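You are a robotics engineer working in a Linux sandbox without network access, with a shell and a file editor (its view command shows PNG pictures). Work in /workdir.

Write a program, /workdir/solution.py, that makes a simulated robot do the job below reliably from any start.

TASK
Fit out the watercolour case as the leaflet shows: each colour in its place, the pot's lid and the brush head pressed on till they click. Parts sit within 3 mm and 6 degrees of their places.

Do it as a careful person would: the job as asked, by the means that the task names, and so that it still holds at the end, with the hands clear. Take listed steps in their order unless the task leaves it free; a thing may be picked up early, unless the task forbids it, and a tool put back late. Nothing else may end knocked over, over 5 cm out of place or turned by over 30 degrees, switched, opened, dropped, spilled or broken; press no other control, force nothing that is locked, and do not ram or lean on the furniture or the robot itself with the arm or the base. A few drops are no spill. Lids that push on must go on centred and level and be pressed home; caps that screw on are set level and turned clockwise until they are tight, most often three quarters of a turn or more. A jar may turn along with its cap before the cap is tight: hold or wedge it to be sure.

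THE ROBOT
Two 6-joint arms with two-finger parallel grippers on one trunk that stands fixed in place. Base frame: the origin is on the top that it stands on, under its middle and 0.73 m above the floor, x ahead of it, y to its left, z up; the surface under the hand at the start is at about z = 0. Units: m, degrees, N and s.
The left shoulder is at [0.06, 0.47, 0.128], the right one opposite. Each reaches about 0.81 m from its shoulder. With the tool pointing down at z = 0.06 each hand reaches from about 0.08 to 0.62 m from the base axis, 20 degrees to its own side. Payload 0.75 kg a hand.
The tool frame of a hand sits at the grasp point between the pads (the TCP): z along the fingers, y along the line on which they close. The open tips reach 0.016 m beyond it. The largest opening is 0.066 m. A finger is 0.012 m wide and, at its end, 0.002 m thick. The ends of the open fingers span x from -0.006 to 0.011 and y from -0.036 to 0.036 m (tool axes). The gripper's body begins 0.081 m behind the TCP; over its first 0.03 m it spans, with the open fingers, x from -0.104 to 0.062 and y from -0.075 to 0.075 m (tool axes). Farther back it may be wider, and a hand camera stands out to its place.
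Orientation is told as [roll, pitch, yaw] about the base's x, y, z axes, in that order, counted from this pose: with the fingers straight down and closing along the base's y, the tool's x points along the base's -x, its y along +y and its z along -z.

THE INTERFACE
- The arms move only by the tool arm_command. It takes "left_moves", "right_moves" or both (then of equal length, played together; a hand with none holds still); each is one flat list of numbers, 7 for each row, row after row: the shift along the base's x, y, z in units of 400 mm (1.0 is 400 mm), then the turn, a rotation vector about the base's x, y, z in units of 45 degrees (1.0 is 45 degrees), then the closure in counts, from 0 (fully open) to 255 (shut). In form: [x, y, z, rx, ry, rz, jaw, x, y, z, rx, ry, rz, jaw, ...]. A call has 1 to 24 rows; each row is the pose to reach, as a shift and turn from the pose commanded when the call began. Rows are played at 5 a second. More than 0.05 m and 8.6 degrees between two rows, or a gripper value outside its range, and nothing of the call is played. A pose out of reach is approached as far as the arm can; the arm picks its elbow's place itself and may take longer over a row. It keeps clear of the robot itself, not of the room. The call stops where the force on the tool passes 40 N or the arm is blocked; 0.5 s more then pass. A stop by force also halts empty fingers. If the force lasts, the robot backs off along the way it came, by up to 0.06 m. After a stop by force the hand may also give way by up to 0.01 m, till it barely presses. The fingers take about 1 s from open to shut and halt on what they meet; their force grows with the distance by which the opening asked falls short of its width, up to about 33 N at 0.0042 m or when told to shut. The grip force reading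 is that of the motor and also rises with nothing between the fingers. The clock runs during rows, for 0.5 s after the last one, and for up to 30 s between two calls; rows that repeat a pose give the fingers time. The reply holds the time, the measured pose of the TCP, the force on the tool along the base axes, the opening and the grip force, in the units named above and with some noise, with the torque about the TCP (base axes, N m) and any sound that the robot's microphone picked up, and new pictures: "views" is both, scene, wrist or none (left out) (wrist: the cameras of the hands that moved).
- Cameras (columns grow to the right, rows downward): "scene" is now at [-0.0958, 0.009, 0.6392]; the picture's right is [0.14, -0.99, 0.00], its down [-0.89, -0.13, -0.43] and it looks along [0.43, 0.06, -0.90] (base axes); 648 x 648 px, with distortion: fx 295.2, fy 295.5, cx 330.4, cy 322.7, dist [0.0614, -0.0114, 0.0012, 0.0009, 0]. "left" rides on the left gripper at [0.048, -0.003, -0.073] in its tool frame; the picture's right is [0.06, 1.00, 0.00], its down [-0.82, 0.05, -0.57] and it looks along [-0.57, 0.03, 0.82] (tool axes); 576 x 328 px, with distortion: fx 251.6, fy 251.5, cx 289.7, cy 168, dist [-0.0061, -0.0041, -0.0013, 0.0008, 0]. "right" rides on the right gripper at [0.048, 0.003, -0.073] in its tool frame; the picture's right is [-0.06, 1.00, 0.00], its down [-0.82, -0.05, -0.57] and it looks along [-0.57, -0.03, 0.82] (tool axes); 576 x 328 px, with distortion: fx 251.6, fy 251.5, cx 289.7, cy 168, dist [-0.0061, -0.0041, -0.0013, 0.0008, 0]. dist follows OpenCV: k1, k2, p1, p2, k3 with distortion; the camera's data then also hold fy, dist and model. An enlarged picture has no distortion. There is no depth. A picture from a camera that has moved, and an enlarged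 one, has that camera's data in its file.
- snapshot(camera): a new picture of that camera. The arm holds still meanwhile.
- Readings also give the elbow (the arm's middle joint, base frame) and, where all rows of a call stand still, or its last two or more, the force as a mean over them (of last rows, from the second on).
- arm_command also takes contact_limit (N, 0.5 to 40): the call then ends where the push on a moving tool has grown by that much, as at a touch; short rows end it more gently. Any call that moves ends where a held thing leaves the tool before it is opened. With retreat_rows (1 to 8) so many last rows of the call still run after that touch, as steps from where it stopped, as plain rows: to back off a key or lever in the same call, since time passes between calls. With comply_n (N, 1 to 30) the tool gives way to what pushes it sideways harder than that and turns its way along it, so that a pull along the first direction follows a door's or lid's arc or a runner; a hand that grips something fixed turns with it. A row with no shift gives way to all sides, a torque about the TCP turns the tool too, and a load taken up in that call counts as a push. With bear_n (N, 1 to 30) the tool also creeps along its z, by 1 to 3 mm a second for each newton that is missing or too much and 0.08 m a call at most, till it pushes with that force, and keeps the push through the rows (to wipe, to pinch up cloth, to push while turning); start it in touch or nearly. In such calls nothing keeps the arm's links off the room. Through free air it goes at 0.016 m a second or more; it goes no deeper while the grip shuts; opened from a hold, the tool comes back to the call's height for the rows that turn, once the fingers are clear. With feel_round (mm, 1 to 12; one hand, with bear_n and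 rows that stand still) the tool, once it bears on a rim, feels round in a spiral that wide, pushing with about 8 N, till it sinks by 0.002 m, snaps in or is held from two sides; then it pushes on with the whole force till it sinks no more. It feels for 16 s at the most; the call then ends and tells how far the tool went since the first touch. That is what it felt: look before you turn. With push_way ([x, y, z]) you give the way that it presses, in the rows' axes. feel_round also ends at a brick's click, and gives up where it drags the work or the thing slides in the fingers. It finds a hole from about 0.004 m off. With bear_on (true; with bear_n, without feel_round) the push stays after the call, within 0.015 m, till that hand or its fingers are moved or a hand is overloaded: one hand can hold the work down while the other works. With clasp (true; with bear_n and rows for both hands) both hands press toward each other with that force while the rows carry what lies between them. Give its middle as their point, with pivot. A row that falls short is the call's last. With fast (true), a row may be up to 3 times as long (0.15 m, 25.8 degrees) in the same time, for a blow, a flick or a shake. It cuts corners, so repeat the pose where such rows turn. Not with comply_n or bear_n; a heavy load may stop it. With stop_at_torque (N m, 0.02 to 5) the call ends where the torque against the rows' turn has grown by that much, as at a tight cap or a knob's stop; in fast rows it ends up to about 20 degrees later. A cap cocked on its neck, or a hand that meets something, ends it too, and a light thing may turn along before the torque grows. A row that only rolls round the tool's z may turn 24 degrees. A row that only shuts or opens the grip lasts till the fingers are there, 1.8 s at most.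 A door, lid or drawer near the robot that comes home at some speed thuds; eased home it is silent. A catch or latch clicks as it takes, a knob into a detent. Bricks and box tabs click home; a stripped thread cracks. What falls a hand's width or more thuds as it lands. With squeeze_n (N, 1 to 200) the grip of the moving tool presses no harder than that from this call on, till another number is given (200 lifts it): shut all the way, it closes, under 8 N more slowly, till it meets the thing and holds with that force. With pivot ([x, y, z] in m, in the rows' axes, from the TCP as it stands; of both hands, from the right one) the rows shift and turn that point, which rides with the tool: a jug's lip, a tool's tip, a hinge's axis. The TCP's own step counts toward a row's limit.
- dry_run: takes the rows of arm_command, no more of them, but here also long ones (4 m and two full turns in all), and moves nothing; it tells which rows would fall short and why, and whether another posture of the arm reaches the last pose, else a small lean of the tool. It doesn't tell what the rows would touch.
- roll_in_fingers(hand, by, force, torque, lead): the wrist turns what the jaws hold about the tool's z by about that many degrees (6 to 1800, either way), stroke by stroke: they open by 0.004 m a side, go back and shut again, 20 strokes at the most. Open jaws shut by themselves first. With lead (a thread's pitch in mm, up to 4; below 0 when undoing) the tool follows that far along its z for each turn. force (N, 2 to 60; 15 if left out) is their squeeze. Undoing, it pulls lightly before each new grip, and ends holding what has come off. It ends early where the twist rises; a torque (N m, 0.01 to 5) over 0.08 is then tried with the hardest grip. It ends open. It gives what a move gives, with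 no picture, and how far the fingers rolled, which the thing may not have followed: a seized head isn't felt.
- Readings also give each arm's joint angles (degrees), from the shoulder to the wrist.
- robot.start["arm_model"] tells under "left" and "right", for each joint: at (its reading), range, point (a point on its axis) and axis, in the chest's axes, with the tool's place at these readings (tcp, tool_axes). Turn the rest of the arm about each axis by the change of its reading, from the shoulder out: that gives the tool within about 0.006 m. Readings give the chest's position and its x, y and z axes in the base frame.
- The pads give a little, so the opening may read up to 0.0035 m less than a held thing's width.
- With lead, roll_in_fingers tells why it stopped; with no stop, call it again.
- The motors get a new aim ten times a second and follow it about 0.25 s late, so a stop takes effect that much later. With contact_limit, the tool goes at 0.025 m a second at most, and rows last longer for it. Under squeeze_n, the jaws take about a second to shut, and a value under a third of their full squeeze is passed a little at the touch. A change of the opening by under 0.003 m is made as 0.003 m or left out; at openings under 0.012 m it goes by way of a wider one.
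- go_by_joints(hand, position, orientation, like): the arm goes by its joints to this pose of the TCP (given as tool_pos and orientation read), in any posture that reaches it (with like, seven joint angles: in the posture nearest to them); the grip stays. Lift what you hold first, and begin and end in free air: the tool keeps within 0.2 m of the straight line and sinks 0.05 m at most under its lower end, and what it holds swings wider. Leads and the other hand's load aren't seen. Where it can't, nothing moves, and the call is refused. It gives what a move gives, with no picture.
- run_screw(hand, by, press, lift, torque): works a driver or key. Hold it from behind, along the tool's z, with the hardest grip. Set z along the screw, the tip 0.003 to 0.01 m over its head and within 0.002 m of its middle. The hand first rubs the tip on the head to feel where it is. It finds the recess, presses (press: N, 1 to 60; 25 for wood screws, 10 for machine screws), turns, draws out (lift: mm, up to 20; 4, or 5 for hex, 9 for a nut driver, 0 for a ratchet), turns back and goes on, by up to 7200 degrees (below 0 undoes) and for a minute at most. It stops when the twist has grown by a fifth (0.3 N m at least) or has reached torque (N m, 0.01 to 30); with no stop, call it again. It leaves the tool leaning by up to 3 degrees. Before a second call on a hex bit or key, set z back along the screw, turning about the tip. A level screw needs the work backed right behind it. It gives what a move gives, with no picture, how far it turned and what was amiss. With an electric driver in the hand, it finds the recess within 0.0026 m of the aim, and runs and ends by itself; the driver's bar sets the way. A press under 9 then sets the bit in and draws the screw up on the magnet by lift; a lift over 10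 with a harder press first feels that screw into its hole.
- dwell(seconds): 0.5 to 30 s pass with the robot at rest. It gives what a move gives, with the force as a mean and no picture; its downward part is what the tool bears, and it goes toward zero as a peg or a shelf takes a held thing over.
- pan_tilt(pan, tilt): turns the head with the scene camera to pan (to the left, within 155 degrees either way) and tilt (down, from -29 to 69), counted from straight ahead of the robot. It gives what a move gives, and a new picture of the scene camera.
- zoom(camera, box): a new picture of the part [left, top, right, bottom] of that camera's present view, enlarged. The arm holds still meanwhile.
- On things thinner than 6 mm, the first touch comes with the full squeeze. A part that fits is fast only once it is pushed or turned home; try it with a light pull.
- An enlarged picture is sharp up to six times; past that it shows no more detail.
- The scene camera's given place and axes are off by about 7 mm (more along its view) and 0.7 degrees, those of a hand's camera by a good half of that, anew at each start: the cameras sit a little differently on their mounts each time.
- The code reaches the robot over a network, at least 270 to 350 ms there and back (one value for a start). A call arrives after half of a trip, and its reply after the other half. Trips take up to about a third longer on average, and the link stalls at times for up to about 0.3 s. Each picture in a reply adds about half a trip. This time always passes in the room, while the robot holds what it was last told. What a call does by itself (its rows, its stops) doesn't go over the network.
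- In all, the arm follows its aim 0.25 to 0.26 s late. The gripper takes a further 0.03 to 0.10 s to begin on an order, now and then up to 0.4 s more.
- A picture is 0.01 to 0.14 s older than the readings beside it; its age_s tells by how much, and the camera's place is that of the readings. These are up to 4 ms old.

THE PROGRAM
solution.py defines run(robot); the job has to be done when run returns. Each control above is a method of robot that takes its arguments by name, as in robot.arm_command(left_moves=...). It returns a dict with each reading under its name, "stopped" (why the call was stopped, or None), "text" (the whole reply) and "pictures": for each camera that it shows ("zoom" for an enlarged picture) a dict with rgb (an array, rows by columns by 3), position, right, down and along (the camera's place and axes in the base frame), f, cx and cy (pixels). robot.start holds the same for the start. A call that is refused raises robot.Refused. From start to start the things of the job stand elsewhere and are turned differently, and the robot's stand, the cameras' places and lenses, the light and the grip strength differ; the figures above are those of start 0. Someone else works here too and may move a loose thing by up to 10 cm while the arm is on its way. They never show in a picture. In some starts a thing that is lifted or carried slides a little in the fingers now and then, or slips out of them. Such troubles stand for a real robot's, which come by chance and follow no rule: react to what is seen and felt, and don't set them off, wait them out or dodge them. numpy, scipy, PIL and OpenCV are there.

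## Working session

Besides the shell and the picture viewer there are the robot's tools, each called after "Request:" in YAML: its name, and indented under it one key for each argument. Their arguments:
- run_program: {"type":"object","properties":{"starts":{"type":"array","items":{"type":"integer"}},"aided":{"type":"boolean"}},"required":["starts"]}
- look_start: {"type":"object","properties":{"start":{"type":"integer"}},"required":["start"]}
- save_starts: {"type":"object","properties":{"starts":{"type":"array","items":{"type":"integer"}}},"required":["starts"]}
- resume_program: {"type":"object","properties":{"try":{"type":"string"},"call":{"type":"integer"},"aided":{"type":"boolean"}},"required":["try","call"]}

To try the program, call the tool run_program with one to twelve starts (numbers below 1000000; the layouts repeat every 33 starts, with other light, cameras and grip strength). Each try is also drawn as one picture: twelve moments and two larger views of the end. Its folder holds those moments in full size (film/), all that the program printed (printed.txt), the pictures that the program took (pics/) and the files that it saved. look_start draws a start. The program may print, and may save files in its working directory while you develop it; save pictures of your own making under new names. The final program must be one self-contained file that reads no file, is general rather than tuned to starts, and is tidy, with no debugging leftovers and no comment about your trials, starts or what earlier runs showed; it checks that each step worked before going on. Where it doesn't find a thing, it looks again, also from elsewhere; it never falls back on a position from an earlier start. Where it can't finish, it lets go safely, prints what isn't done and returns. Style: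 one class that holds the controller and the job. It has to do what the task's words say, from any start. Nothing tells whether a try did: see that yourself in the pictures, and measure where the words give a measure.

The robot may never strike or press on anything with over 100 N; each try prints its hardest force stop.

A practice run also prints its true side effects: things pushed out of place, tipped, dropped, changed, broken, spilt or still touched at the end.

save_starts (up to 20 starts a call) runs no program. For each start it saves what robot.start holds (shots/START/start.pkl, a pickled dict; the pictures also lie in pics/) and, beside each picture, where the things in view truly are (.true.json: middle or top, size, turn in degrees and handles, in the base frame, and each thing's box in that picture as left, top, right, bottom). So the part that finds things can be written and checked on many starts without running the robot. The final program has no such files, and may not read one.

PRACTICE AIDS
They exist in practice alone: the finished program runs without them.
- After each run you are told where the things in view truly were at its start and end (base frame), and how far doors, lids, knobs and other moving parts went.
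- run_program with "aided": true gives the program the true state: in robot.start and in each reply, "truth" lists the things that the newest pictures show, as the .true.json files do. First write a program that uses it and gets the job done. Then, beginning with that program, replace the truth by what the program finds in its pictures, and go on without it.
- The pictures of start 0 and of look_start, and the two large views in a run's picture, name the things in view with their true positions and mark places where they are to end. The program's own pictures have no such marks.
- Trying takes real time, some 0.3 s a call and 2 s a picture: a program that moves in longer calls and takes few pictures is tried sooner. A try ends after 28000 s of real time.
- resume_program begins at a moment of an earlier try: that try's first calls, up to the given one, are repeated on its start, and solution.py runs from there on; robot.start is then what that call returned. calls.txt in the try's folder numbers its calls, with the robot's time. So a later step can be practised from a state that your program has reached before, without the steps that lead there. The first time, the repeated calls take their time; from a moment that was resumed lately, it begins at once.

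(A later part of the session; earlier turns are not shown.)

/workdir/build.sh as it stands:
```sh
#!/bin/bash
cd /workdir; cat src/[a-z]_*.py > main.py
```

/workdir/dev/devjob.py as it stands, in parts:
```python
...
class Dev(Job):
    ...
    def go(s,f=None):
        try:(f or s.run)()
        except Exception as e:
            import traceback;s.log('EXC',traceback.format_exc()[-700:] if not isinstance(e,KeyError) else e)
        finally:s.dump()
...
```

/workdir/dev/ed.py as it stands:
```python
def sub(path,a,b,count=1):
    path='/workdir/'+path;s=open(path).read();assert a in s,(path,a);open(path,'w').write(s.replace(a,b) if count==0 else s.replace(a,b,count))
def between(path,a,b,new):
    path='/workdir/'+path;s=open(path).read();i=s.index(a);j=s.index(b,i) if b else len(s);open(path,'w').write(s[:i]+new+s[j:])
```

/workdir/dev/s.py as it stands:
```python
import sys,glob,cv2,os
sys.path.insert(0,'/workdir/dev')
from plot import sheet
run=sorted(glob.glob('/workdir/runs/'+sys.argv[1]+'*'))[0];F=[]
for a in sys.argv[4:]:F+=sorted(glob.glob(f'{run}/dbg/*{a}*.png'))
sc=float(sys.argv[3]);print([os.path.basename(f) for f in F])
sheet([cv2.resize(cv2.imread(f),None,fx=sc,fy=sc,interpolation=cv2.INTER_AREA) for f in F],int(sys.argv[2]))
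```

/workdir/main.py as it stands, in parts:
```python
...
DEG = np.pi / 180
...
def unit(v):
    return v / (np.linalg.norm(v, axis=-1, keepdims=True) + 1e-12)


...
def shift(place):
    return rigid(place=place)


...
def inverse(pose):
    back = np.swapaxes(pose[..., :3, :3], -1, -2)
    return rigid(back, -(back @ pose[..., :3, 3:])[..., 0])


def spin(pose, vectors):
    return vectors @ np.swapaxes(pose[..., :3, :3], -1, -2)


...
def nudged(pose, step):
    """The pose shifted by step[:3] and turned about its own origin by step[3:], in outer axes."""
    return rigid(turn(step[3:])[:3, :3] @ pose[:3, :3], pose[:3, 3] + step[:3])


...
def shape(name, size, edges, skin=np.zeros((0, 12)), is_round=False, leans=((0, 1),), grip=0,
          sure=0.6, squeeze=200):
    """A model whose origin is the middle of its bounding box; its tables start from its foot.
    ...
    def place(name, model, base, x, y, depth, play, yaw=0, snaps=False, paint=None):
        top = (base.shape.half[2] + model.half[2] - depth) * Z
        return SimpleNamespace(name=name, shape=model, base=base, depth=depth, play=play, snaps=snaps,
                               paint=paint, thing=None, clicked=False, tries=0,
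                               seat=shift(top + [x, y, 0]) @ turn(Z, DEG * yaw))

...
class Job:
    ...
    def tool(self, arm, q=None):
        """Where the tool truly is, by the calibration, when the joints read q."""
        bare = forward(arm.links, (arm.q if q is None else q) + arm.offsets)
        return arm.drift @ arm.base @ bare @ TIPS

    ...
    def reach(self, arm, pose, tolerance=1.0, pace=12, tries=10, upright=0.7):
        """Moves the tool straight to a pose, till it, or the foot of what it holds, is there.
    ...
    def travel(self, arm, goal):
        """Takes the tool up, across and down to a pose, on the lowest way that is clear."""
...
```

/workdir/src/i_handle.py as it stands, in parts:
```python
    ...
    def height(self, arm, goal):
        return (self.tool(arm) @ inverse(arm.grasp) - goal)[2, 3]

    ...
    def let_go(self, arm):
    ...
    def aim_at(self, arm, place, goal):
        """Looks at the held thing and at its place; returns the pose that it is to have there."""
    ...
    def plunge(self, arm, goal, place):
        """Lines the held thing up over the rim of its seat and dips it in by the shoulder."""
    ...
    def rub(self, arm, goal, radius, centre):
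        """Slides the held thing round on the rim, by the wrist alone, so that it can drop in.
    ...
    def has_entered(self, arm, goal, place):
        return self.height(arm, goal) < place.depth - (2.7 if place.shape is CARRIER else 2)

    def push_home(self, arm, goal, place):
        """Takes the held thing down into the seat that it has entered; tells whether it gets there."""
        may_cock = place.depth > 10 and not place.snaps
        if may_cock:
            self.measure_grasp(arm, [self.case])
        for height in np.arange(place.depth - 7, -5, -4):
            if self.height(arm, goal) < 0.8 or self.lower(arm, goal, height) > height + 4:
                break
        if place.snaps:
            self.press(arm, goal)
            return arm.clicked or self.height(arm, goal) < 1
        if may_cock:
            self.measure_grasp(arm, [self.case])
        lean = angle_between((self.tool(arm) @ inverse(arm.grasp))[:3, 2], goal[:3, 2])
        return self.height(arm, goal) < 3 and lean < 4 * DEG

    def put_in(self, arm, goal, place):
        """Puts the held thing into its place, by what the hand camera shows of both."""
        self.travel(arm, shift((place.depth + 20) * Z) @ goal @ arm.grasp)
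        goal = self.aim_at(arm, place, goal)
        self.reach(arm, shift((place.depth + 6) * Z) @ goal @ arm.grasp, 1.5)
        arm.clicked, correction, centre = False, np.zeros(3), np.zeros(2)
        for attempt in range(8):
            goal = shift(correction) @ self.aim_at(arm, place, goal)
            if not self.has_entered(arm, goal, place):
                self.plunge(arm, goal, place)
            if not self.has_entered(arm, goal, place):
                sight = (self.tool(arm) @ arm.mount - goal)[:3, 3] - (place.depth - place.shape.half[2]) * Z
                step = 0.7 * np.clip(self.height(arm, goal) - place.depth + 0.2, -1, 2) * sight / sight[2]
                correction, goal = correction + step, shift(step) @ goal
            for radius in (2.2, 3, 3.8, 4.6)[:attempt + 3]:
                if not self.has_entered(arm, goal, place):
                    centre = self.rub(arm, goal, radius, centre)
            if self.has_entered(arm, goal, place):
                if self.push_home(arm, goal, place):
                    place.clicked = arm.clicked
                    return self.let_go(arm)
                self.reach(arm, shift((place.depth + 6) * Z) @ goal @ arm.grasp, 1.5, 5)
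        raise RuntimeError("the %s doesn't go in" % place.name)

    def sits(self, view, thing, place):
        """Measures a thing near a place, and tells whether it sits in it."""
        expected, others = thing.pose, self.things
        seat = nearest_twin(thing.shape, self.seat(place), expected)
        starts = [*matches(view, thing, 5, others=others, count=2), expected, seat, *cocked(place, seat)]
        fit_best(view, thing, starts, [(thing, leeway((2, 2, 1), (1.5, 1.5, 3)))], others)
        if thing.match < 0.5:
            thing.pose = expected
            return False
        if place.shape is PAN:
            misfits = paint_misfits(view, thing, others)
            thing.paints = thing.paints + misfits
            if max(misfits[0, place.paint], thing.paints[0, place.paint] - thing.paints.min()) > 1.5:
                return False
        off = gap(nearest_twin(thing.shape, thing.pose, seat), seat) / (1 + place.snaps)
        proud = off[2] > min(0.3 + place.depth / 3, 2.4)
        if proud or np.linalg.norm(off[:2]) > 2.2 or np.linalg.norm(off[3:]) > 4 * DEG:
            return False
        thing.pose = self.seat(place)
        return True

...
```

```bash
cd /workdir/runs; sed -n 358,387p 034_start42/log.txt | cut -c1-150; n=$(grep -n "plan dish" 034_start40/log.txt | head -1 | cut -d: -f1); sed -n "$n,$((n+60))p" 034_start40/log.txt | cut -c1-150
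```

```text
205 2229s == plan dish left final 2.67 lean [8. 7.] [170. -92.   9.] [303. 166.  40.]
206 2236s refind 0.67 [1.4 0.6 1.  0.2 0.1 0. ]
206 2249s took 49.00 50.00
207 2255s   grasp 0.77 [ 1.03 -0.03  0.15 -0.07 -0.05  0.01]
208 2255s   reg 0.31 0.31 [ 1.04  0.23 -0.25 -0.03  0.   -0.01]
209 2261s   grasp 0.74 [ 0.02  0.01 -0.04 -0.06  0.03  0.01]
210 2261s   reg 0.29 0.29 [ 0.92  0.44 -0.57 -0.09  0.01 -0.22]
210 2272s   plunge False 6 h 5.4 [ 0.2 -0.5  0.1  0.5 -0.6] -> [ 1.6 -0.4  5.2] f [-2.  5.  4.]
210 2277s   rub 2.20 [ 2.1  1.1  4.2  0.3 -0.5 -0.2] f [ 2. -2.  3.]
210 2279s   lower -0.80 [ 2.05  1.01  4.17 -0.21] -> [ 2.63  0.11  3.47 -0.08 -0.64 -0.15] f [ 0.  1. 10.]
210 2279s   NOT HOME [ 2.6  0.1  3.5 -0.1 -0.6 -0.2]
211 2282s   grasp 0.79 [-0.31  0.01 -0.32 -0.13 -5.23  0.01]
212 2282s   reg 0.29 0.29 [ 0.98  0.45 -0.62 -0.14  0.02 -0.32]
212 2295s   plunge False 7 h 4.3 [ 0.9 -0.5  0.4 -0.5 -0.3] -> [ 1.7 -0.7  7. ] f [-2.  4.  8.]
212 2300s   rub 2.20 [-0.4 -0.5  5.2 -0.2  0.5  0.3] f [ 1. -0.  3.]
212 2305s   rub 3 [ 0.6  0.2  4.4 -0.1  0.1  0.3] f [ 2. -1.  4.]
212 2309s   rub 3.80 [ 0.7  0.4  4.3 -0.1  0.1  0.1] f [ 2. -1.  4.]
212 2314s   rub 4.60 [ 0.6  0.3  4.3 -0.1  0.1  0.2] f [ 2. -0.  6.]
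213 2314s   grasp 0.80 [-0.52  0.03 -0.45 -1.   -8.98  0.03]
214 2314s   reg 0.33 0.33 [ 0.26  0.47 -1.38 -0.13 -0.   -0.12]
214 2318s   lower -0.80 [-2.47 -0.25  3.8   0.44] -> [ 0.28  0.01  3.29 -0.28 -0.01  0.05] f [-1.  3. 12.]
214 2318s   NOT HOME [ 0.3  0.   3.3 -0.3 -0.   0.1]
215 2319s   grasp 0.78 [-0.36 -0.01 -0.39  0.32 -8.03  0.32]
216 2319s   reg 0.37 0.37 [-0.33  1.97 -5.25 -0.08 -0.05  0.  ]
216 2327s   plunge True 4 h 1.8 [-0.1 -0.4  0.  -0.1  0.4] -> [-0.7 -0.1  3.1] f [-2.  4.  2.]
216 2329s   lower -0.80 [-0.62 -0.12  3.12  0.36] -> [ 0.04 -0.87  2.1  -0.32 -0.18  0.67] f [ 0. -4. 10.]
216 2331s   lower -4.80 [ 0.04 -0.87  2.1   0.67] -> [ 0.12 -0.73  1.7  -0.42 -0.23  0.15] f [-4.  3. 11.]
217 2338s   reg 0.45 0.45 [-0.89  2.02 -4.56 -0.02 -0.03  0.07]
218 2338s CHECK dish True 0.70 [-2.   0.1  0.3 -0.4  0.1 -0.1]
218 2338s state 1195
140 1297s == plan dish right final 9.54 lean [37. 37.] [505. -79.  21.] [304. 165.  40.]
141 1310s refind 0.74 [-1.1 -0.   0.4  0.4  0.4  0. ]
141 1325s took 48.70 50.00
142 1330s   grasp 0.54 [-2.23 -0.04  1.94  0.02 -0.32 -0.01]
143 1330s   reg 0.33 0.33 [ 1.36  1.14  0.03  0.01 -0.02 -0.11]
144 1333s   grasp 0.55 [ 0.04  0.15 -0.04 -0.25 -0.14  0.19]
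145 1333s   reg 0.27 0.27 [ 1.31  1.52 -0.19 -0.03 -0.03 -0.01]
145 1340s   plunge False 3 h 4.4 [-0.5  0.1 -0.3  0.2  0.4] -> [-1.   0.5  6.3] f [ -5. -11.   2.]
145 1344s   rub 2.20 [ 0.2  1.   4.   0.1 -0.1 -0.1] f [ 4. 10.  5.]
145 1346s   lower -0.80 [ 0.2   1.03  4.05 -0.09] -> [ 0.54  2.1   3.36  0.66 -0.16 -0.17] f [1. 4. 5.]
145 1346s   NOT HOME [ 0.5  2.1  3.4  0.7 -0.2 -0.2]
146 1350s   grasp 0.54 [ 0.59  0.02 -1.43 -0.42  7.62  0.37]
147 1350s   reg 0.27 0.27 [ 1.29  1.78 -0.19 -0.08 -0.04  0.01]
147 1355s   plunge False 2 h 4.1 [ 0.3 -0.3 -0.1  0.   0.1] -> [0.3 0.7 6.5] f [-1. -3.  4.]
147 1360s   rub 2.20 [-0.1  0.2  5.5  0.1 -0.2  0.1] f [-0.  1.  3.]
147 1365s   rub 3 [-0.1 -0.   4.7 -0.   0.  -0. ] f [0. 3. 3.]
147 1370s   rub 3.80 [ 0.2 -0.3  3.4 -0.1 -0.1  0. ] f [3. 7. 5.]
147 1372s   lower -0.80 [ 0.21 -0.26  3.36  0.04] -> [ 0.63  1.43  3.31  0.57 -0.21  0.08] f [1. 0. 3.]
147 1372s   NOT HOME [ 0.6  1.4  3.3  0.6 -0.2  0.1]
148 1373s   grasp 0.55 [-0.95  0.   -0.18 -1.    6.92  0.75]
149 1373s   reg 0.27 0.27 [ 1.25  1.67 -0.01 -0.11 -0.05 -0.12]
149 1373s TROUBLE the dish sits badly in the hand
149 1387s SHORT ['right hand out of reach, approached as far as the arm can: row 2 (row 2: joint 5 at its end (1 is at the shoulder); short by 0.007 m
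149 1387s TROUBLE the right hand can't get there
149 1390s SHORT ['right hand out of reach, approached as far as the arm can: row 3 (row 3: joint 5 at its end (1 is at the shoulder); short by 0.009 m
149 1390s TROUBLE the right hand can't get there
149 1393s SHORT ['right hand out of reach, approached as far as the arm can: row 3 (row 3: joint 5 at its end (1 is at the shoulder); short by 0.008 m
149 1393s TROUBLE the right hand can't get there
149 1398s SHORT ['right hand out of reach, approached as far as the arm can: row 3 (row 3: joint 5 at its end (1 is at the shoulder); short by 0.008 m
149 1398s TROUBLE the right hand can't get there
149 1403s SHORT ['right hand out of reach, approached as far as the arm can: row 3 (row 3: joint 5 at its end (1 is at the shoulder); short by 0.007 m
149 1403s TROUBLE the right hand can't get there
149 1403s EXC 'too many troubles'
149 1403s END real 1165 cpu 125 ['dish', 'block', 'pot', 'lid', 'brush handle', 'brush head']
```

```bash
cd /workdir/dev; grep -c "far carrier doesn't" ../runs/034_start40/log.txt ../runs/034_start42/log.txt; python3 s.py 034_start40 2 1 026_grasp 027_reg 032_grasp 033_reg
```

```text
../runs/034_start40/log.txt:1
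../runs/034_start42/log.txt:0
['026_grasp.png', '027_register.png', '032_grasp.png', '033_register.png']
```

View /tmp/a.png

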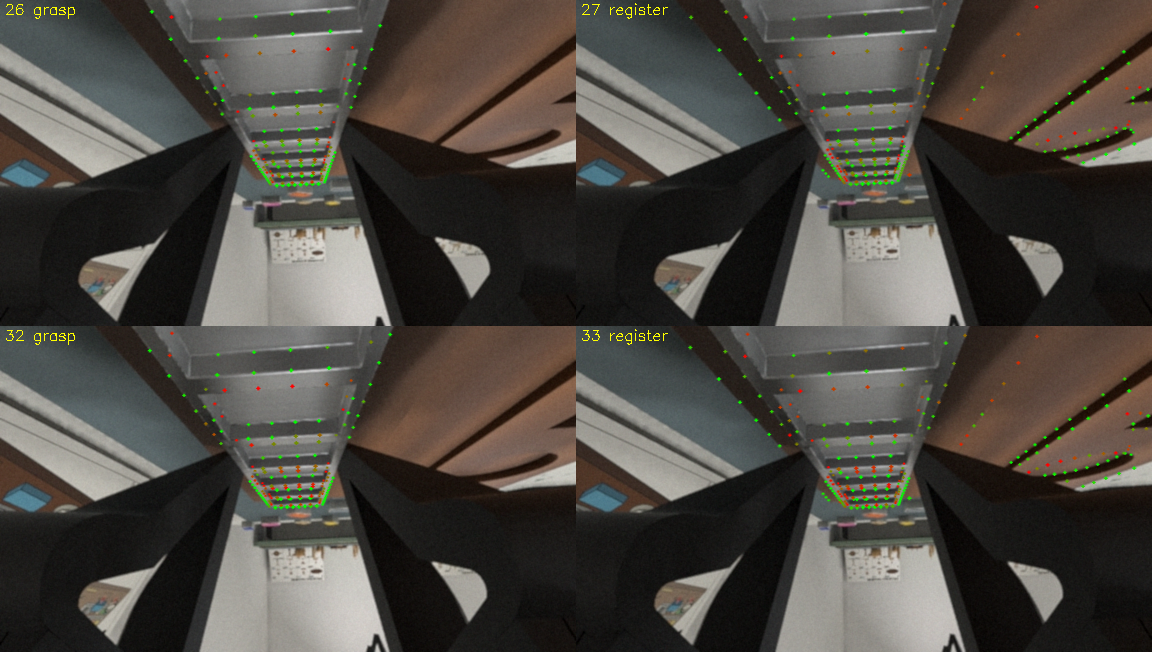

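```bash
cd /workdir/dev; cat > /tmp/e1.py <<'EOF'
from ed import *
sub('src/i_handle.py','may_cock = place.depth > 10 and not place.snaps','may_cock = place.shape.is_round and not place.snaps')
between('src/i_handle.py','    def put_in(self','    def sits(','''    def put_in(self, arm, goal, place):
        """Puts the held thing into its place, by what the hand camera shows of both.

        Each failed attempt corrects the aim. The height at which the thing met the rim tells an
        error along the line of sight, and a thing that was half over its seat has tipped toward it.
        """
        self.travel(arm, shift((place.depth + 20) * Z) @ goal @ arm.grasp)
        goal = self.aim_at(arm, place, goal)
        self.reach(arm, shift((place.depth + 6) * Z) @ goal @ arm.grasp, 1.5)
        arm.clicked, correction, centre = False, np.zeros(3), np.zeros(2)
        for attempt in range(8):
            before, goal = arm.grasp, self.aim_at(arm, place, goal)
            tipped = spin(goal @ before @ inverse(arm.grasp), Z) * [1, 1, 0]
            if attempt and np.linalg.norm(tipped) > min(2.5 * DEG, 1 / place.shape.half[:2].max()):
                correction = correction + 1.2 * unit(tipped)
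            scatter = (attempt > 1) * self.random.uniform(-1, 1, 6) * [1.2, 1.2, 0, 0, 0, 0.5 * DEG]
            goal = shift(correction) @ nudged(goal, scatter)
            if not self.has_entered(arm, goal, place):
                self.plunge(arm, goal, place)
            if not self.has_entered(arm, goal, place):
                sight = (self.tool(arm) @ arm.mount - goal)[:3, 3] - (place.depth - place.shape.half[2]) * Z
                step = 0.7 * np.clip(self.height(arm, goal) - place.depth + 0.2, -1, 2) * sight / sight[2]
                correction, goal = correction + step, shift(step) @ goal
            for radius in (2.2, 3, 3.8, 4.6)[:attempt + 3]:
                if not self.has_entered(arm, goal, place):
                    centre = self.rub(arm, goal, radius, centre)
            if self.has_entered(arm, goal, place):
                if self.push_home(arm, goal, place):
                    place.clicked = arm.clicked
                    return self.let_go(arm)
                self.reach(arm, shift((place.depth + 6) * Z) @ goal @ arm.grasp, 1.5, 5)
        raise RuntimeError("the %s doesn't go in" % place.name)

''')
EOF
PYTHONPATH=. python3 /tmp/e1.py; cd ..; ./build.sh; grep -hE "^\S+ \S+   grasp" runs/034_start*/log.txt | wc -l
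cd runs; for f in 034_start*/log.txt; do awk '/== plan/{name=$5" "$6; k=0} /plunge/{k++} /  grasp/{if(k>0 && (name ~ /handle|head|pot|lid/)) print name, $0}' $f; done | cut -c1-120 | head -60
```

```text
411
pot right 164 1492s   grasp 0.81 [ 0.12  0.   -0.08  0.    0.1  -0.  ]
pot right 165 1498s   grasp 0.78 [ 0.07  0.01 -0.05  0.03  0.34 -0.01]
brush handle 181 1641s   grasp 0.78 [-0.93 -0.   -0.99  0.05 -3.85 -0.02]
brush handle 183 1659s   grasp 0.75 [-0.08 -0.06 -0.34  0.63 -1.69 -0.2 ]
brush handle 184 1668s   grasp 0.71 [ 1.05 -0.05 -0.57 -0.34  1.67  0.11]
pot right 140 1083s   grasp 0.79 [ 0.07  0.01  0.    0.05  0.17 -0.02]
pot right 141 1090s   grasp 0.78 [-0.02 -0.01  0.05 -0.03 -0.    0.01]
brush handle 156 1198s   grasp 0.68 [-0.9  -0.06 -0.34  0.43 -2.47 -0.16]
brush handle 157 1206s   grasp 0.69 [ 0.79  0.04 -1.07 -0.05 -0.47  0.02]
pot left 147 1385s   grasp 0.72 [ 0.24  0.01 -0.28  0.01  0.17 -0.01]
pot left 148 1389s   grasp 0.70 [-0.11  0.01  0.15  0.01 -0.08 -0.  ]
pot left 149 1392s   grasp 0.75 [-0.13 -0.03  0.1  -0.01 -0.17  0.  ]
pot left 151 1402s   grasp 0.72 [ 0.08 -0.03 -0.06  0.04 -0.09 -0.01]
pot left 152 1408s   grasp 0.72 [ 0.19  0.04 -0.3   0.06  0.03 -0.02]
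brush handle 167 1529s   grasp 0.78 [-0.07  0.01 -0.48 -0.02 -1.24  0.01]
brush handle 168 1538s   grasp 0.75 [-0.   -0.    0.01 -0.    0.    0.  ]
pot right 175 1693s   grasp 0.81 [ 0.07 -0.04 -0.11 -0.09 -0.28  0.04]
pot right 176 1700s   grasp 0.78 [-0.    0.01  0.08 -0.06  0.11  0.02]
brush handle 193 1808s   grasp 0.75 [-0.34 -0.06 -0.03  0.55 -4.66 -0.2 ]
brush handle 194 1817s   grasp 0.74 [-0.04  0.04 -0.32  0.02 -0.82 -0.01]
brush head 202 1886s   grasp 0.81 [-0.26  0.12  0.28  0.31  0.2  -0.12]
pot right 141 1070s   grasp 0.79 [-0.31  0.04 -0.31 -0.29 -4.86  0.06]
pot right 142 1074s   grasp 0.76 [-0.01  0.02  0.04 -0.11  0.02  0.02]
lid right 150 1138s   grasp 0.82 [-0.12  0.   -0.23  0.04 -1.57  0.01]
brush handle 159 1226s   grasp 0.78 [-0.39 -0.1   0.02  0.78 -2.8  -0.28]
brush handle 160 1234s   grasp 0.65 [-0.32  0.01  0.02 -0.35 -0.56  0.12]
pot right 231 2427s   grasp 0.81 [ 0.04 -0.01  0.03 -0.06  0.12  0.02]
pot right 232 2434s   grasp 0.80 [ 0.12  0.05 -0.18  0.    0.45 -0.  ]
brush handle 247 2546s   grasp 0.75 [-0.29  0.06 -0.29 -0.72  0.22  0.3 ]
brush handle 249 2574s   grasp 0.74 [-1.43 -0.08  0.29  0.4  -9.58 -0.12]
brush handle 250 2583s   grasp 0.67 [ 0.01  0.06 -0.53  0.07 -0.98 -0.01]
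pot right 163 1527s   grasp 0.79 [ 0.11  0.02 -0.08  0.    0.11 -0.  ]
pot right 164 1534s   grasp 0.78 [ 0.04 -0.03 -0.06  0.01 -0.05 -0.  ]
brush handle 179 1646s   grasp 0.74 [ 0.04  0.03 -0.09 -0.03 -0.34  0.01]
brush handle 180 1654s   grasp 0.69 [ 0.87  0.11 -0.8  -0.1   1.17  0.04]
brush head 188 1722s   grasp 0.83 [-0.    0.06 -0.03  0.13  0.11 -0.05]
brush head 190 1757s   grasp 0.83 [-0.    0.08 -0.    0.22 -0.03 -0.09]
brush head 192 1789s   grasp 0.84 [ 0.1   0.02 -0.07  0.04 -0.3  -0.01]
```

```bash
cd /workdir/dev; cat > /tmp/e1.py <<'EOF'
from ed import *
sub('src/i_handle.py','if attempt and np.linalg.norm(tipped) > min(2.5 * DEG, 1 / place.shape.half[:2].max()):','if attempt and np.linalg.norm(tipped) * place.shape.half[:2].max() > 1:')
EOF
PYTHONPATH=. python3 /tmp/e1.py; cd ..; ./build.sh; cp main.py dev/main_036.py; cat > solution.py <<'EOF'
import sys
sys.path.insert(0,'/workdir');sys.path.insert(0,'/workdir/dev')
from devjob import *
def run(robot):
    J=Dev(robot);J.limit=8;J.go()
EOF
cp solution.py dev/sol_dev.py; python3 -c "import main"; df -h /workdir | tail -1; du -sh runs
```

```text
/dev/vda        252G   15G   67G  18% /
13G	runs
```

Request:
run_program:
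  starts: [35,40,42,37,36,39,41,44]
  aided: true

```text
start 35: the program ran to its end; ended at 1770 s after 974 calls; force stops 0; side effects: none; picture: runs/036_start35/film.png
truly, at the start (base frame, m): pan carrier middle [0.522, -0.249, 0.018], turned 26.0 degrees; pan carrier middle [0.391, -0.242, 0.018], turned -98.0 degrees; yellow paint pan middle [0.457, 0.3, 0.019], turned -40.0 degrees; orange paint pan middle [0.525, 0.485, 0.017], turned -108.0 degrees; red paint pan middle [0.356, 0.498, 0.015], turned -180.0 degrees; pink paint pan middle [0.187, 0.346, 0.013], turned 114.0 degrees; purple paint pan middle [0.372, 0.285, 0.019], turned -78.0 degrees; blue paint pan middle [0.34, 0.438, 0.019], turned 152.0 degrees; teal paint pan middle [0.242, 0.514, 0.007], turned 128.0 degrees; green paint pan middle [0.418, 0.362, 0.019], turned -16.0 degrees; beige paint pan middle [0.209, 0.085, 0.019], turned 9.0 degrees; brown paint pan middle [0.202, 0.206, 0.019], turned 28.0 degrees; grey paint pan middle [0.159, 0.264, 0.007], turned -117.0 degrees; black paint pan middle [0.393, 0.546, 0.007], turned -142.0 degrees; mixing dish middle [0.32, -0.104, 0.021], turned -147.0 degrees; blotting block middle [0.176, -0.162, 0.017], turned -167.0 degrees
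truly, at the end (base frame, m): pan carrier middle [0.357, 0.121, 0.039], turned 90.0 degrees; pan carrier middle [0.417, 0.121, 0.039], turned -90.0 degrees; yellow paint pan middle [0.417, 0.186, 0.047], turned -90.0 degrees; orange paint pan middle [0.417, 0.16, 0.047], turned 90.0 degrees; red paint pan middle [0.417, 0.134, 0.047], turned 90.0 degrees; pink paint pan middle [0.417, 0.108, 0.047], turned -90.0 degrees; purple paint pan middle [0.417, 0.082, 0.047], turned -90.0 degrees; blue paint pan middle [0.417, 0.056, 0.047], turned 90.0 degrees; teal paint pan middle [0.357, 0.186, 0.047], turned 90.0 degrees; green paint pan middle [0.357, 0.16, 0.047], turned -90.0 degrees; beige paint pan middle [0.357, 0.134, 0.047], turned -90.0 degrees; brown paint pan middle [0.357, 0.108, 0.047], turned 90.0 degrees; grey paint pan middle [0.357, 0.082, 0.047], turned 90.0 degrees; black paint pan middle [0.357, 0.056, 0.047], turned 90.0 degrees; mixing dish middle [0.3, 0.17, 0.04], turned 154.0 degrees; blotting block middle [0.299, 0.095, 0.041], turned 90.0 degrees
The case is fitted out.

start 40: the program ran to its end; ended at 1398 s after 802 calls; force stops 0; side effects: none; picture: runs/036_start40/film.png
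truly, at the start (base frame, m): pan carrier middle [0.543, -0.255, 0.015], turned -169.0 degrees; pan carrier middle [0.405, -0.183, 0.018], turned -90.0 degrees; yellow paint pan middle [0.366, 0.464, 0.019], turned -154.0 degrees; orange paint pan middle [0.42, 0.362, 0.019], turned -136.0 degrees; red paint pan middle [0.219, 0.417, 0.019], turned 17.0 degrees; pink paint pan middle [0.47, 0.44, 0.019], turned -89.0 degrees; purple paint pan middle [0.479, 0.537, 0.007], turned 77.0 degrees; blue paint pan middle [0.519, 0.484, 0.019], turned -5.0 degrees; teal paint pan middle [0.553, 0.374, 0.007], turned -145.0 degrees; green paint pan middle [0.266, 0.489, 0.019], turned -111.0 degrees; beige paint pan middle [0.416, 0.526, 0.007], turned -138.0 degrees; brown paint pan middle [0.193, 0.168, 0.015], turned -135.0 degrees; grey paint pan middle [0.364, 0.342, 0.019], turned -93.0 degrees; black paint pan middle [0.499, 0.215, 0.019], turned -54.0 degrees; mixing dish middle [0.5, -0.072, 0.021], turned 89.0 degrees; blotting block middle [0.181, 0.104, 0.018], turned 141.0 degrees
truly, at the end (base frame, m): pan carrier middle [0.357, 0.121, 0.039], turned -90.0 degrees; pan carrier middle [0.417, 0.121, 0.039], turned -90.0 degrees; yellow paint pan middle [0.416, 0.186, 0.047], turned 90.0 degrees; orange paint pan middle [0.416, 0.16, 0.047], turned 90.0 degrees; red paint pan middle [0.417, 0.133, 0.047], turned -90.0 degrees; pink paint pan middle [0.416, 0.108, 0.047], turned -90.0 degrees; purple paint pan middle [0.416, 0.082, 0.047], turned 90.0 degrees; blue paint pan middle [0.416, 0.056, 0.047], turned -91.0 degrees; teal paint pan middle [0.356, 0.186, 0.047], turned 90.0 degrees; green paint pan middle [0.356, 0.16, 0.047], turned 89.0 degrees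; beige paint pan middle [0.356, 0.134, 0.047], turned 90.0 degrees; brown paint pan middle [0.356, 0.108, 0.047], turned -90.0 degrees; grey paint pan middle [0.357, 0.082, 0.047], turned -90.0 degrees; black paint pan middle [0.356, 0.056, 0.047], turned -90.0 degrees; mixing dish middle [0.299, 0.171, 0.04], turned 41.0 degrees; blotting block middle [0.3, 0.095, 0.041], turned -90.0 degrees
The case is fitted out.

start 42: the program ran to its end; ended at 1502 s after 898 calls; force stops 0; side effects: none; picture: runs/036_start42/film.png
truly, at the start (base frame, m): pan carrier middle [0.61, -0.215, 0.006], turned -89.0 degrees; pan carrier middle [0.4, -0.133, 0.018], turned -17.0 degrees; yellow paint pan middle [0.503, 0.208, 0.019], turned 135.0 degrees; orange paint pan middle [0.377, 0.499, 0.015], turned 49.0 degrees; red paint pan middle [0.16, 0.317, 0.007], turned 11.0 degrees; pink paint pan middle [0.415, 0.401, 0.019], turned 54.0 degrees; purple paint pan middle [0.215, 0.514, 0.007], turned -20.0 degrees; blue paint pan middle [0.226, 0.444, 0.019], turned 47.0 degrees; teal paint pan middle [0.442, 0.334, 0.019], turned -130.0 degrees; green paint pan middle [0.438, 0.245, 0.019], turned 179.0 degrees; beige paint pan middle [0.493, 0.373, 0.019], turned -170.0 degrees; brown paint pan middle [0.518, 0.489, 0.019], turned -85.0 degrees; grey paint pan middle [0.25, 0.348, 0.019], turned 42.0 degrees; black paint pan middle [0.296, 0.509, 0.01], turned 111.0 degrees; mixing dish middle [0.168, -0.088, 0.009], turned 161.0 degrees; blotting block middle [0.201, 0.089, 0.023], turned -119.0 degrees
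truly, at the end (base frame, m): pan carrier middle [0.357, 0.119, 0.039], turned -90.0 degrees; pan carrier middle [0.417, 0.119, 0.039], turned -90.0 degrees; yellow paint pan middle [0.417, 0.184, 0.047], turned -90.0 degrees; orange paint pan middle [0.417, 0.158, 0.047], turned -90.0 degrees; red paint pan middle [0.417, 0.133, 0.047], turned 90.0 degrees; pink paint pan middle [0.417, 0.106, 0.047], turned 90.0 degrees; purple paint pan middle [0.417, 0.08, 0.047], turned 90.0 degrees; blue paint pan middle [0.417, 0.055, 0.047], turned 90.0 degrees; teal paint pan middle [0.357, 0.183, 0.047], turned 90.0 degrees; green paint pan middle [0.357, 0.157, 0.047], turned -90.0 degrees; beige paint pan middle [0.357, 0.131, 0.047], turned 90.0 degrees; brown paint pan middle [0.358, 0.105, 0.047], turned -90.0 degrees; grey paint pan middle [0.358, 0.079, 0.047], turned 90.0 degrees; black paint pan middle [0.358, 0.053, 0.047], turned 90.0 degrees; mixing dish middle [0.3, 0.169, 0.04], turned 54.0 degrees; blotting block middle [0.299, 0.093, 0.041], turned -90.0 degrees
The case is fitted out.

start 37: the program ran to its end; ended at 1570 s after 825 calls; force stops 0; side effects: none; picture: runs/036_start37/film.png
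truly, at the start (base frame, m): pan carrier middle [0.543, -0.291, 0.015], turned 59.0 degrees; pan carrier middle [0.405, -0.233, 0.018], turned -90.0 degrees; yellow paint pan middle [0.176, 0.021, 0.007], turned 174.0 degrees; orange paint pan middle [0.506, 0.459, 0.012], turned -35.0 degrees; red paint pan middle [0.481, 0.139, 0.019], turned -85.0 degrees; pink paint pan middle [0.188, 0.265, 0.014], turned 75.0 degrees; purple paint pan middle [0.413, 0.478, 0.007], turned 114.0 degrees; blue paint pan middle [0.267, 0.313, 0.019], turned -164.0 degrees; teal paint pan middle [0.216, 0.149, 0.019], turned -60.0 degrees; green paint pan middle [0.541, 0.335, 0.007], turned -145.0 degrees; beige paint pan middle [0.484, 0.054, 0.019], turned 98.0 degrees; brown paint pan middle [0.379, 0.422, 0.019], turned -1.0 degrees; grey paint pan middle [0.505, 0.185, 0.019], turned -49.0 degrees; black paint pan middle [0.465, 0.288, 0.019], turned 58.0 degrees; mixing dish middle [0.205, -0.073, 0.021], turned -20.0 degrees; blotting block middle [0.239, -0.214, 0.023], turned 135.0 degrees
truly, at the end (base frame, m): pan carrier middle [0.418, 0.071, 0.039], turned 90.0 degrees; pan carrier middle [0.358, 0.07, 0.039], turned -90.0 degrees; yellow paint pan middle [0.418, 0.136, 0.047], turned 90.0 degrees; orange paint pan middle [0.418, 0.11, 0.047], turned -91.0 degrees; red paint pan middle [0.418, 0.084, 0.047], turned -90.0 degrees; pink paint pan middle [0.418, 0.058, 0.047], turned -90.0 degrees; purple paint pan middle [0.418, 0.032, 0.047], turned -90.0 degrees; blue paint pan middle [0.418, 0.006, 0.047], turned -90.0 degrees; teal paint pan middle [0.358, 0.135, 0.047], turned -90.0 degrees; green paint pan middle [0.358, 0.109, 0.047], turned 90.0 degrees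; beige paint pan middle [0.358, 0.083, 0.047], turned 90.0 degrees; brown paint pan middle [0.358, 0.057, 0.047], turned -90.0 degrees; grey paint pan middle [0.358, 0.031, 0.047], turned -90.0 degrees; black paint pan middle [0.358, 0.005, 0.047], turned 90.0 degrees; mixing dish middle [0.3, 0.12, 0.04], turned -77.0 degrees; blotting block middle [0.301, 0.045, 0.041], turned -90.0 degrees
The case is fitted out.

start 36: the program ran to its end; ended at 1715 s after 990 calls; force stops 0; side effects: none; picture: runs/036_start36/film.png
truly, at the start (base frame, m): pan carrier middle [0.531, -0.268, 0.017], turned -27.0 degrees; pan carrier middle [0.405, -0.233, 0.018], turned -90.0 degrees; yellow paint pan middle [0.504, 0.097, 0.019], turned 173.0 degrees; orange paint pan middle [0.336, 0.353, 0.019], turned 82.0 degrees; red paint pan middle [0.204, 0.212, 0.019], turned -15.0 degrees; pink paint pan middle [0.261, 0.308, 0.019], turned -131.0 degrees; purple paint pan middle [0.22, 0.261, 0.019], turned -113.0 degrees; blue paint pan middle [0.544, 0.35, 0.007], turned -2.0 degrees; teal paint pan middle [0.219, 0.441, 0.019], turned -10.0 degrees; green paint pan middle [0.164, 0.338, 0.007], turned -161.0 degrees; beige paint pan middle [0.487, 0.201, 0.019], turned 95.0 degrees; brown paint pan middle [0.547, 0.274, 0.007], turned -96.0 degrees; grey paint pan middle [0.363, 0.212, 0.019], turned -133.0 degrees; black paint pan middle [0.27, 0.228, 0.019], turned 176.0 degrees; mixing dish middle [0.211, -0.002, 0.021], turned 158.0 degrees; blotting block middle [0.18, -0.285, 0.017], turned -74.0 degrees
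truly, at the end (base frame, m): pan carrier middle [0.416, 0.07, 0.039], turned 90.0 degrees; pan carrier middle [0.356, 0.07, 0.039], turned 90.0 degrees; yellow paint pan middle [0.417, 0.135, 0.047], turned 89.0 degrees; orange paint pan middle [0.416, 0.109, 0.047], turned -91.0 degrees; red paint pan middle [0.416, 0.083, 0.047], turned 90.0 degrees; pink paint pan middle [0.417, 0.057, 0.047], turned -90.0 degrees; purple paint pan middle [0.416, 0.031, 0.047], turned 89.0 degrees; blue paint pan middle [0.416, 0.005, 0.047], turned -90.0 degrees; teal paint pan middle [0.357, 0.135, 0.047], turned -90.0 degrees; green paint pan middle [0.357, 0.109, 0.047], turned -90.0 degrees; beige paint pan middle [0.356, 0.083, 0.047], turned 89.0 degrees; brown paint pan middle [0.357, 0.057, 0.047], turned -90.0 degrees; grey paint pan middle [0.356, 0.031, 0.047], turned -91.0 degrees; black paint pan middle [0.356, 0.005, 0.047], turned -90.0 degrees; mixing dish middle [0.299, 0.119, 0.04], turned -144.0 degrees; blotting block middle [0.299, 0.044, 0.041], turned 90.0 degrees
The case is fitted out.

start 39: the program ran to its end; ended at 1605 s after 864 calls; force stops 0; side effects: none; picture: runs/036_start39/film.png
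truly, at the start (base frame, m): pan carrier middle [0.521, -0.241, 0.018], turned 120.0 degrees; pan carrier middle [0.405, -0.183, 0.018], turned -90.0 degrees; yellow paint pan middle [0.399, 0.521, 0.007], turned -18.0 degrees; orange paint pan middle [0.443, 0.505, 0.013], turned 22.0 degrees; red paint pan middle [0.201, 0.079, 0.019], turned -19.0 degrees; pink paint pan middle [0.548, 0.426, 0.007], turned -84.0 degrees; purple paint pan middle [0.228, 0.018, 0.019], turned 102.0 degrees; blue paint pan middle [0.54, 0.47, 0.007], turned -76.0 degrees; teal paint pan middle [0.248, 0.408, 0.019], turned 117.0 degrees; green paint pan middle [0.179, 0.304, 0.007], turned 77.0 degrees; beige paint pan middle [0.265, 0.51, 0.007], turned 67.0 degrees; brown paint pan middle [0.442, 0.243, 0.019], turned 89.0 degrees; grey paint pan middle [0.323, 0.468, 0.019], turned 77.0 degrees; black paint pan middle [0.501, 0.085, 0.019], turned 1.0 degrees; mixing dish middle [0.255, -0.188, 0.021], turned -121.0 degrees; blotting block middle [0.206, 0.15, 0.023], turned 167.0 degrees
truly, at the end (base frame, m): pan carrier middle [0.357, 0.122, 0.039], turned -90.0 degrees; pan carrier middle [0.417, 0.122, 0.039], turned -90.0 degrees; yellow paint pan middle [0.417, 0.186, 0.047], turned -90.0 degrees; orange paint pan middle [0.417, 0.161, 0.047], turned -91.0 degrees; red paint pan middle [0.417, 0.135, 0.047], turned -90.0 degrees; pink paint pan middle [0.416, 0.109, 0.047], turned -90.0 degrees; purple paint pan middle [0.417, 0.083, 0.047], turned 90.0 degrees; blue paint pan middle [0.416, 0.057, 0.047], turned 90.0 degrees; teal paint pan middle [0.357, 0.186, 0.047], turned 90.0 degrees; green paint pan middle [0.357, 0.16, 0.047], turned -90.0 degrees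; beige paint pan middle [0.357, 0.134, 0.047], turned -90.0 degrees; brown paint pan middle [0.357, 0.108, 0.047], turned 89.0 degrees; grey paint pan middle [0.357, 0.082, 0.047], turned 89.0 degrees; black paint pan middle [0.357, 0.056, 0.047], turned -90.0 degrees; mixing dish middle [0.299, 0.171, 0.04], turned -50.0 degrees; blotting block middle [0.299, 0.095, 0.041], turned 90.0 degrees
The case is fitted out.

start 41: the program ran to its end; ended at 1520 s after 838 calls; force stops 0; side effects: none; picture: runs/036_start41/film.png
truly, at the start (base frame, m): pan carrier middle [0.569, -0.148, 0.014], turned 25.0 degrees; pan carrier middle [0.405, -0.133, 0.018], turned -90.0 degrees; yellow paint pan middle [0.38, 0.384, 0.019], turned -112.0 degrees; orange paint pan middle [0.509, 0.197, 0.019], turned 163.0 degrees; red paint pan middle [0.445, 0.376, 0.019], turned -97.0 degrees; pink paint pan middle [0.201, 0.268, 0.019], turned 75.0 degrees; purple paint pan middle [0.158, 0.012, 0.007], turned 158.0 degrees; blue paint pan middle [0.431, 0.58, 0.007], turned 151.0 degrees; teal paint pan middle [0.231, 0.414, 0.019], turned 40.0 degrees; green paint pan middle [0.28, 0.573, 0.007], turned -88.0 degrees; beige paint pan middle [0.217, 0.459, 0.019], turned 107.0 degrees; brown paint pan middle [0.457, 0.455, 0.019], turned -51.0 degrees; grey paint pan middle [0.545, 0.488, 0.007], turned 89.0 degrees; black paint pan middle [0.492, 0.384, 0.019], turned 29.0 degrees; mixing dish middle [0.336, -0.172, 0.021], turned 127.0 degrees; blotting block middle [0.185, 0.143, 0.019], turned 153.0 degrees
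truly, at the end (base frame, m): pan carrier middle [0.418, 0.17, 0.039], turned -90.0 degrees; pan carrier middle [0.357, 0.17, 0.039], turned -90.0 degrees; yellow paint pan middle [0.418, 0.235, 0.047], turned -90.0 degrees; orange paint pan middle [0.417, 0.209, 0.047], turned 90.0 degrees; red paint pan middle [0.418, 0.183, 0.047], turned -89.0 degrees; pink paint pan middle [0.418, 0.157, 0.047], turned 90.0 degrees; purple paint pan middle [0.417, 0.131, 0.047], turned 90.0 degrees; blue paint pan middle [0.418, 0.105, 0.047], turned 90.0 degrees; teal paint pan middle [0.357, 0.235, 0.047], turned 90.0 degrees; green paint pan middle [0.356, 0.209, 0.047], turned 90.0 degrees; beige paint pan middle [0.357, 0.183, 0.047], turned 90.0 degrees; brown paint pan middle [0.357, 0.157, 0.047], turned -90.0 degrees; grey paint pan middle [0.357, 0.131, 0.047], turned -90.0 degrees; black paint pan middle [0.357, 0.105, 0.047], turned 90.0 degrees; mixing dish middle [0.3, 0.22, 0.04], turned 13.0 degrees; blotting block middle [0.299, 0.144, 0.041], turned 90.0 degrees
The case is fitted out.

start 44: the program ran to its end; ended at 2007 s after 1027 calls; force stops 0; side effects: none; picture: runs/036_start44/film.png
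truly, at the start (base frame, m): pan carrier middle [0.475, -0.183, 0.018], turned -90.0 degrees; pan carrier middle [0.405, -0.183, 0.018], turned -90.0 degrees; yellow paint pan middle [0.28, 0.478, 0.019], turned -115.0 degrees; orange paint pan middle [0.24, 0.418, 0.019], turned 42.0 degrees; red paint pan middle [0.184, 0.39, 0.007], turned 177.0 degrees; pink paint pan middle [0.433, 0.338, 0.019], turned 47.0 degrees; purple paint pan middle [0.16, 0.044, 0.007], turned 156.0 degrees; blue paint pan middle [0.281, 0.316, 0.019], turned 143.0 degrees; teal paint pan middle [0.165, 0.171, 0.007], turned 105.0 degrees; green paint pan middle [0.541, 0.457, 0.007], turned -129.0 degrees; beige paint pan middle [0.516, 0.292, 0.019], turned -36.0 degrees; brown paint pan middle [0.451, 0.27, 0.019], turned 43.0 degrees; grey paint pan middle [0.479, 0.513, 0.007], turned -45.0 degrees; black paint pan middle [0.231, 0.509, 0.007], turned -103.0 degrees; mixing dish middle [0.162, -0.134, 0.009], turned 179.0 degrees; blotting block middle [0.495, 0.013, 0.023], turned -169.0 degrees
truly, at the end (base frame, m): pan carrier middle [0.357, 0.12, 0.039], turned -90.0 degrees; pan carrier middle [0.417, 0.12, 0.039], turned 90.0 degrees; yellow paint pan middle [0.417, 0.184, 0.047], turned -90.0 degrees; orange paint pan middle [0.416, 0.159, 0.047], turned 90.0 degrees; red paint pan middle [0.416, 0.132, 0.047], turned -90.0 degrees; pink paint pan middle [0.416, 0.107, 0.047], turned 90.0 degrees; purple paint pan middle [0.416, 0.081, 0.047], turned -90.0 degrees; blue paint pan middle [0.416, 0.055, 0.047], turned -90.0 degrees; teal paint pan middle [0.357, 0.185, 0.047], turned 91.0 degrees; green paint pan middle [0.357, 0.158, 0.047], turned -90.0 degrees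; beige paint pan middle [0.356, 0.133, 0.047], turned -90.0 degrees; brown paint pan middle [0.357, 0.106, 0.047], turned -90.0 degrees; grey paint pan middle [0.356, 0.081, 0.047], turned 90.0 degrees; black paint pan middle [0.356, 0.055, 0.047], turned -90.0 degrees; mixing dish middle [0.299, 0.169, 0.04], turned -50.0 degrees; blotting block middle [0.3, 0.093, 0.041], turned 90.0 degrees
The case is fitted out.
```

```bash
cd /workdir/runs; for r in 036_start*; do echo "== $r"; grep -hE "TROUBLE|SHORT|STOPPED|EXC|END|CHECK.*False|REVIEW.*False|NOT HOME|HEARD" $r/log.txt | cut -c1-140; done; cd ../dev; python3 t16.py 036; ls ../runs/036_start35 ../runs/036_start35/film
```

```text
== 036_start35
55 565s TROUBLE the pan is not where it was
140 1293s CHECK orange False 0.80 [-0.2  4.  -0.6 -0.3  0.1  0. ] orange red 2.50
166 1454s   NOT HOME [-0.1  0.3  7.4  0.3 -0.3  0. ]
178 1539s HEARD snap
188 1618s   NOT HOME [-0.8  2.5 16.9  0.7 -0.6 -0.3]
201 1726s HEARD snap
215 1741s REVIEW dish False 0.79 [-1.3 -1.2  2.8 -0.8 -0.6  0. ]
221 1769s END real 1772 cpu 176 []
== 036_start36
17 176s TROUBLE the fingers closed to 0 mm on the carrier
43 565s TROUBLE the far carrier doesn't go in
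168 1542s HEARD snap
185 1671s HEARD snap
200 1686s REVIEW block False 0.69 [-1.4  0.2  3.2  2.5  6.1  1. ]
205 1715s END real 1780 cpu 144 []
== 036_start37
18 209s STOPPED stopped in row 13 (right hand): the held thing left the tool; the commanded pose is now the measured one
18 209s TROUBLE stopped in row 13 (right hand): the held thing left the tool; the commanded pose is now the measured one
122 1091s STOPPED stopped in row 6 (left hand): the held thing left the tool; the commanded pose is now the measured one
122 1091s TROUBLE stopped in row 6 (left hand): the held thing left the tool; the commanded pose is now the measured one
153 1381s HEARD snap
169 1518s HEARD snap
183 1534s REVIEW dish False 0.80 [-1.3 -1.2  2.6 -1.  -0.6 -0.1]
184 1534s REVIEW block False 0.71 [-1.1  0.5  3.3  2.6  6.4  1.1]
191 1570s END real 1523 cpu 170 []
== 036_start39
136 1229s   NOT HOME [ 2.8  0.5  5.6  1.4 -3.1  0. ]
144 1270s CHECK dish False 0.61 [ 3.9 -2.3  1.1 -0.1 -2.   0.1]
167 1405s   NOT HOME [ 0.1  1.   9.3  0.  -0.1  0.1]
178 1477s HEARD snap
194 1579s HEARD snap
212 1594s END real 1628 cpu 120 []
== 036_start40
56 508s CHECK red False 0.61 [-0.9 -2.1 -2.6 -0.8  0.1 -0. ] red orange 2.45
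60 528s CHECK red False 0.75 [ -0.3  -0.4   1.2 -16.1   0.5   0.1] red orange 3.01
159 1214s HEARD snap
177 1351s HEARD snap
191 1366s REVIEW dish False 0.77 [-1.1  0.1  2.5  1.3 -0.4 -0.1]
192 1366s REVIEW block False 0.66 [-0.8 -0.   3.  -2.5  6.2 -0.5]
199 1398s END real 1351 cpu 95 []
== 036_start41
55 525s   NOT HOME [-1.3  0.7 -0.3  2.9  3.8 -0.1]
135 1160s CHECK dish False 0.84 [ 0.3  0.2  2.6 -1.4 -1.2 -0.1]
138 1165s CHECK dish False 0.81 [ 0.4  0.2  2.4 -1.7 -1.4 -0. ]
168 1370s HEARD snap
184 1479s HEARD snap
198 1495s REVIEW dish False 0.76 [-1.1 -1.1  3.3 -0.8 -0.  -0.1]
204 1520s END real 1454 cpu 134 []
== 036_start42
158 1351s HEARD snap
174 1475s HEARD snap
192 1491s END real 1490 cpu 127 []
== 036_start44
32 374s CHECK far carrier False 0.72 [-0.1  2.   2.3  1.4  1.8 -0.1]
35 384s CHECK far carrier False 0.77 [-0.1  1.5  2.7  1.3 -0.2 -0.2]
62 693s TROUBLE the near carrier sits badly in the hand
169 1612s TROUBLE the left hand is held up
193 1850s HEARD snap
209 1959s HEARD snap
223 1974s REVIEW dish False 0.78 [-1.6 -0.8  3.3 -0.7 -0.1  0.1]
229 2007s END real 1933 cpu 194 []
carrier 18 rubs [(0, 2), (1, 4), (2, 4), (3, 5), (8, 1), (9, 2)]
    l0:3 l0:3 l0:0 l8:2 l8:3 l8:2 r15:0 r15:1 l15:2B r22:1 r30:31T r30:1 r30:8 l30:3 r30:2 r30:3 r30:23T r30:1
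pan 96 rubs [(0, 27), (1, 47), (2, 12), (3, 6), (4, 1), (5, 1), (6, 1), (9, 1)]
    l0:12B l7:5 l7:0B l15:6 l15:4
dish 9 rubs [(0, 5), (1, 1), (2, 2), (5, 1)]
    l0:2 l0:0 l0:0B l7:2 l7:0 l15:1 l22:0 l30:5!B r38:0
block 8 rubs [(0, 3), (1, 5)]
    l0:0 l0:1 r7:1 l7:1 l8:0 r15:0 r22:1 l23:1
pot 8 rubs [(0, 4), (1, 3), (2, 1)]
    r15:2! r15:0 r15:1 r15:0! r15:0 r15:1 r15:0 r22:1
lid 8 rubs [(0, 3), (1, 1), (2, 1), (3, 1), (4, 1), (6, 1)]
    r8:6 r15:0 r15:1 r15:2 l15:0 r15:3 r15:4 r22:0
handle 8 rubs [(0, 4), (1, 2), (3, 1), (4, 1)]
    r22:3! r22:0 r22:1 r22:0 r22:4 r22:0 r22:1 r22:0
head 8 rubs [(0, 3), (1, 4), (3, 1)]
    r22:3 r22:1 r22:1 r22:0 r22:0 r22:1 r22:1 r22:0
../runs/036_start35:
calls.txt
dbg
film
film.png
log.pkl
log.txt
pics
printed.txt
solution.py

../runs/036_start35/film:
00_0s.png
01_38s.png
02_91s.png
03_170s.png
04_291s.png
05_407s.png
06_644s.png
07_884s.png
08_1091s.png
09_1279s.png
10_1576s.png
11_1770s.png
```

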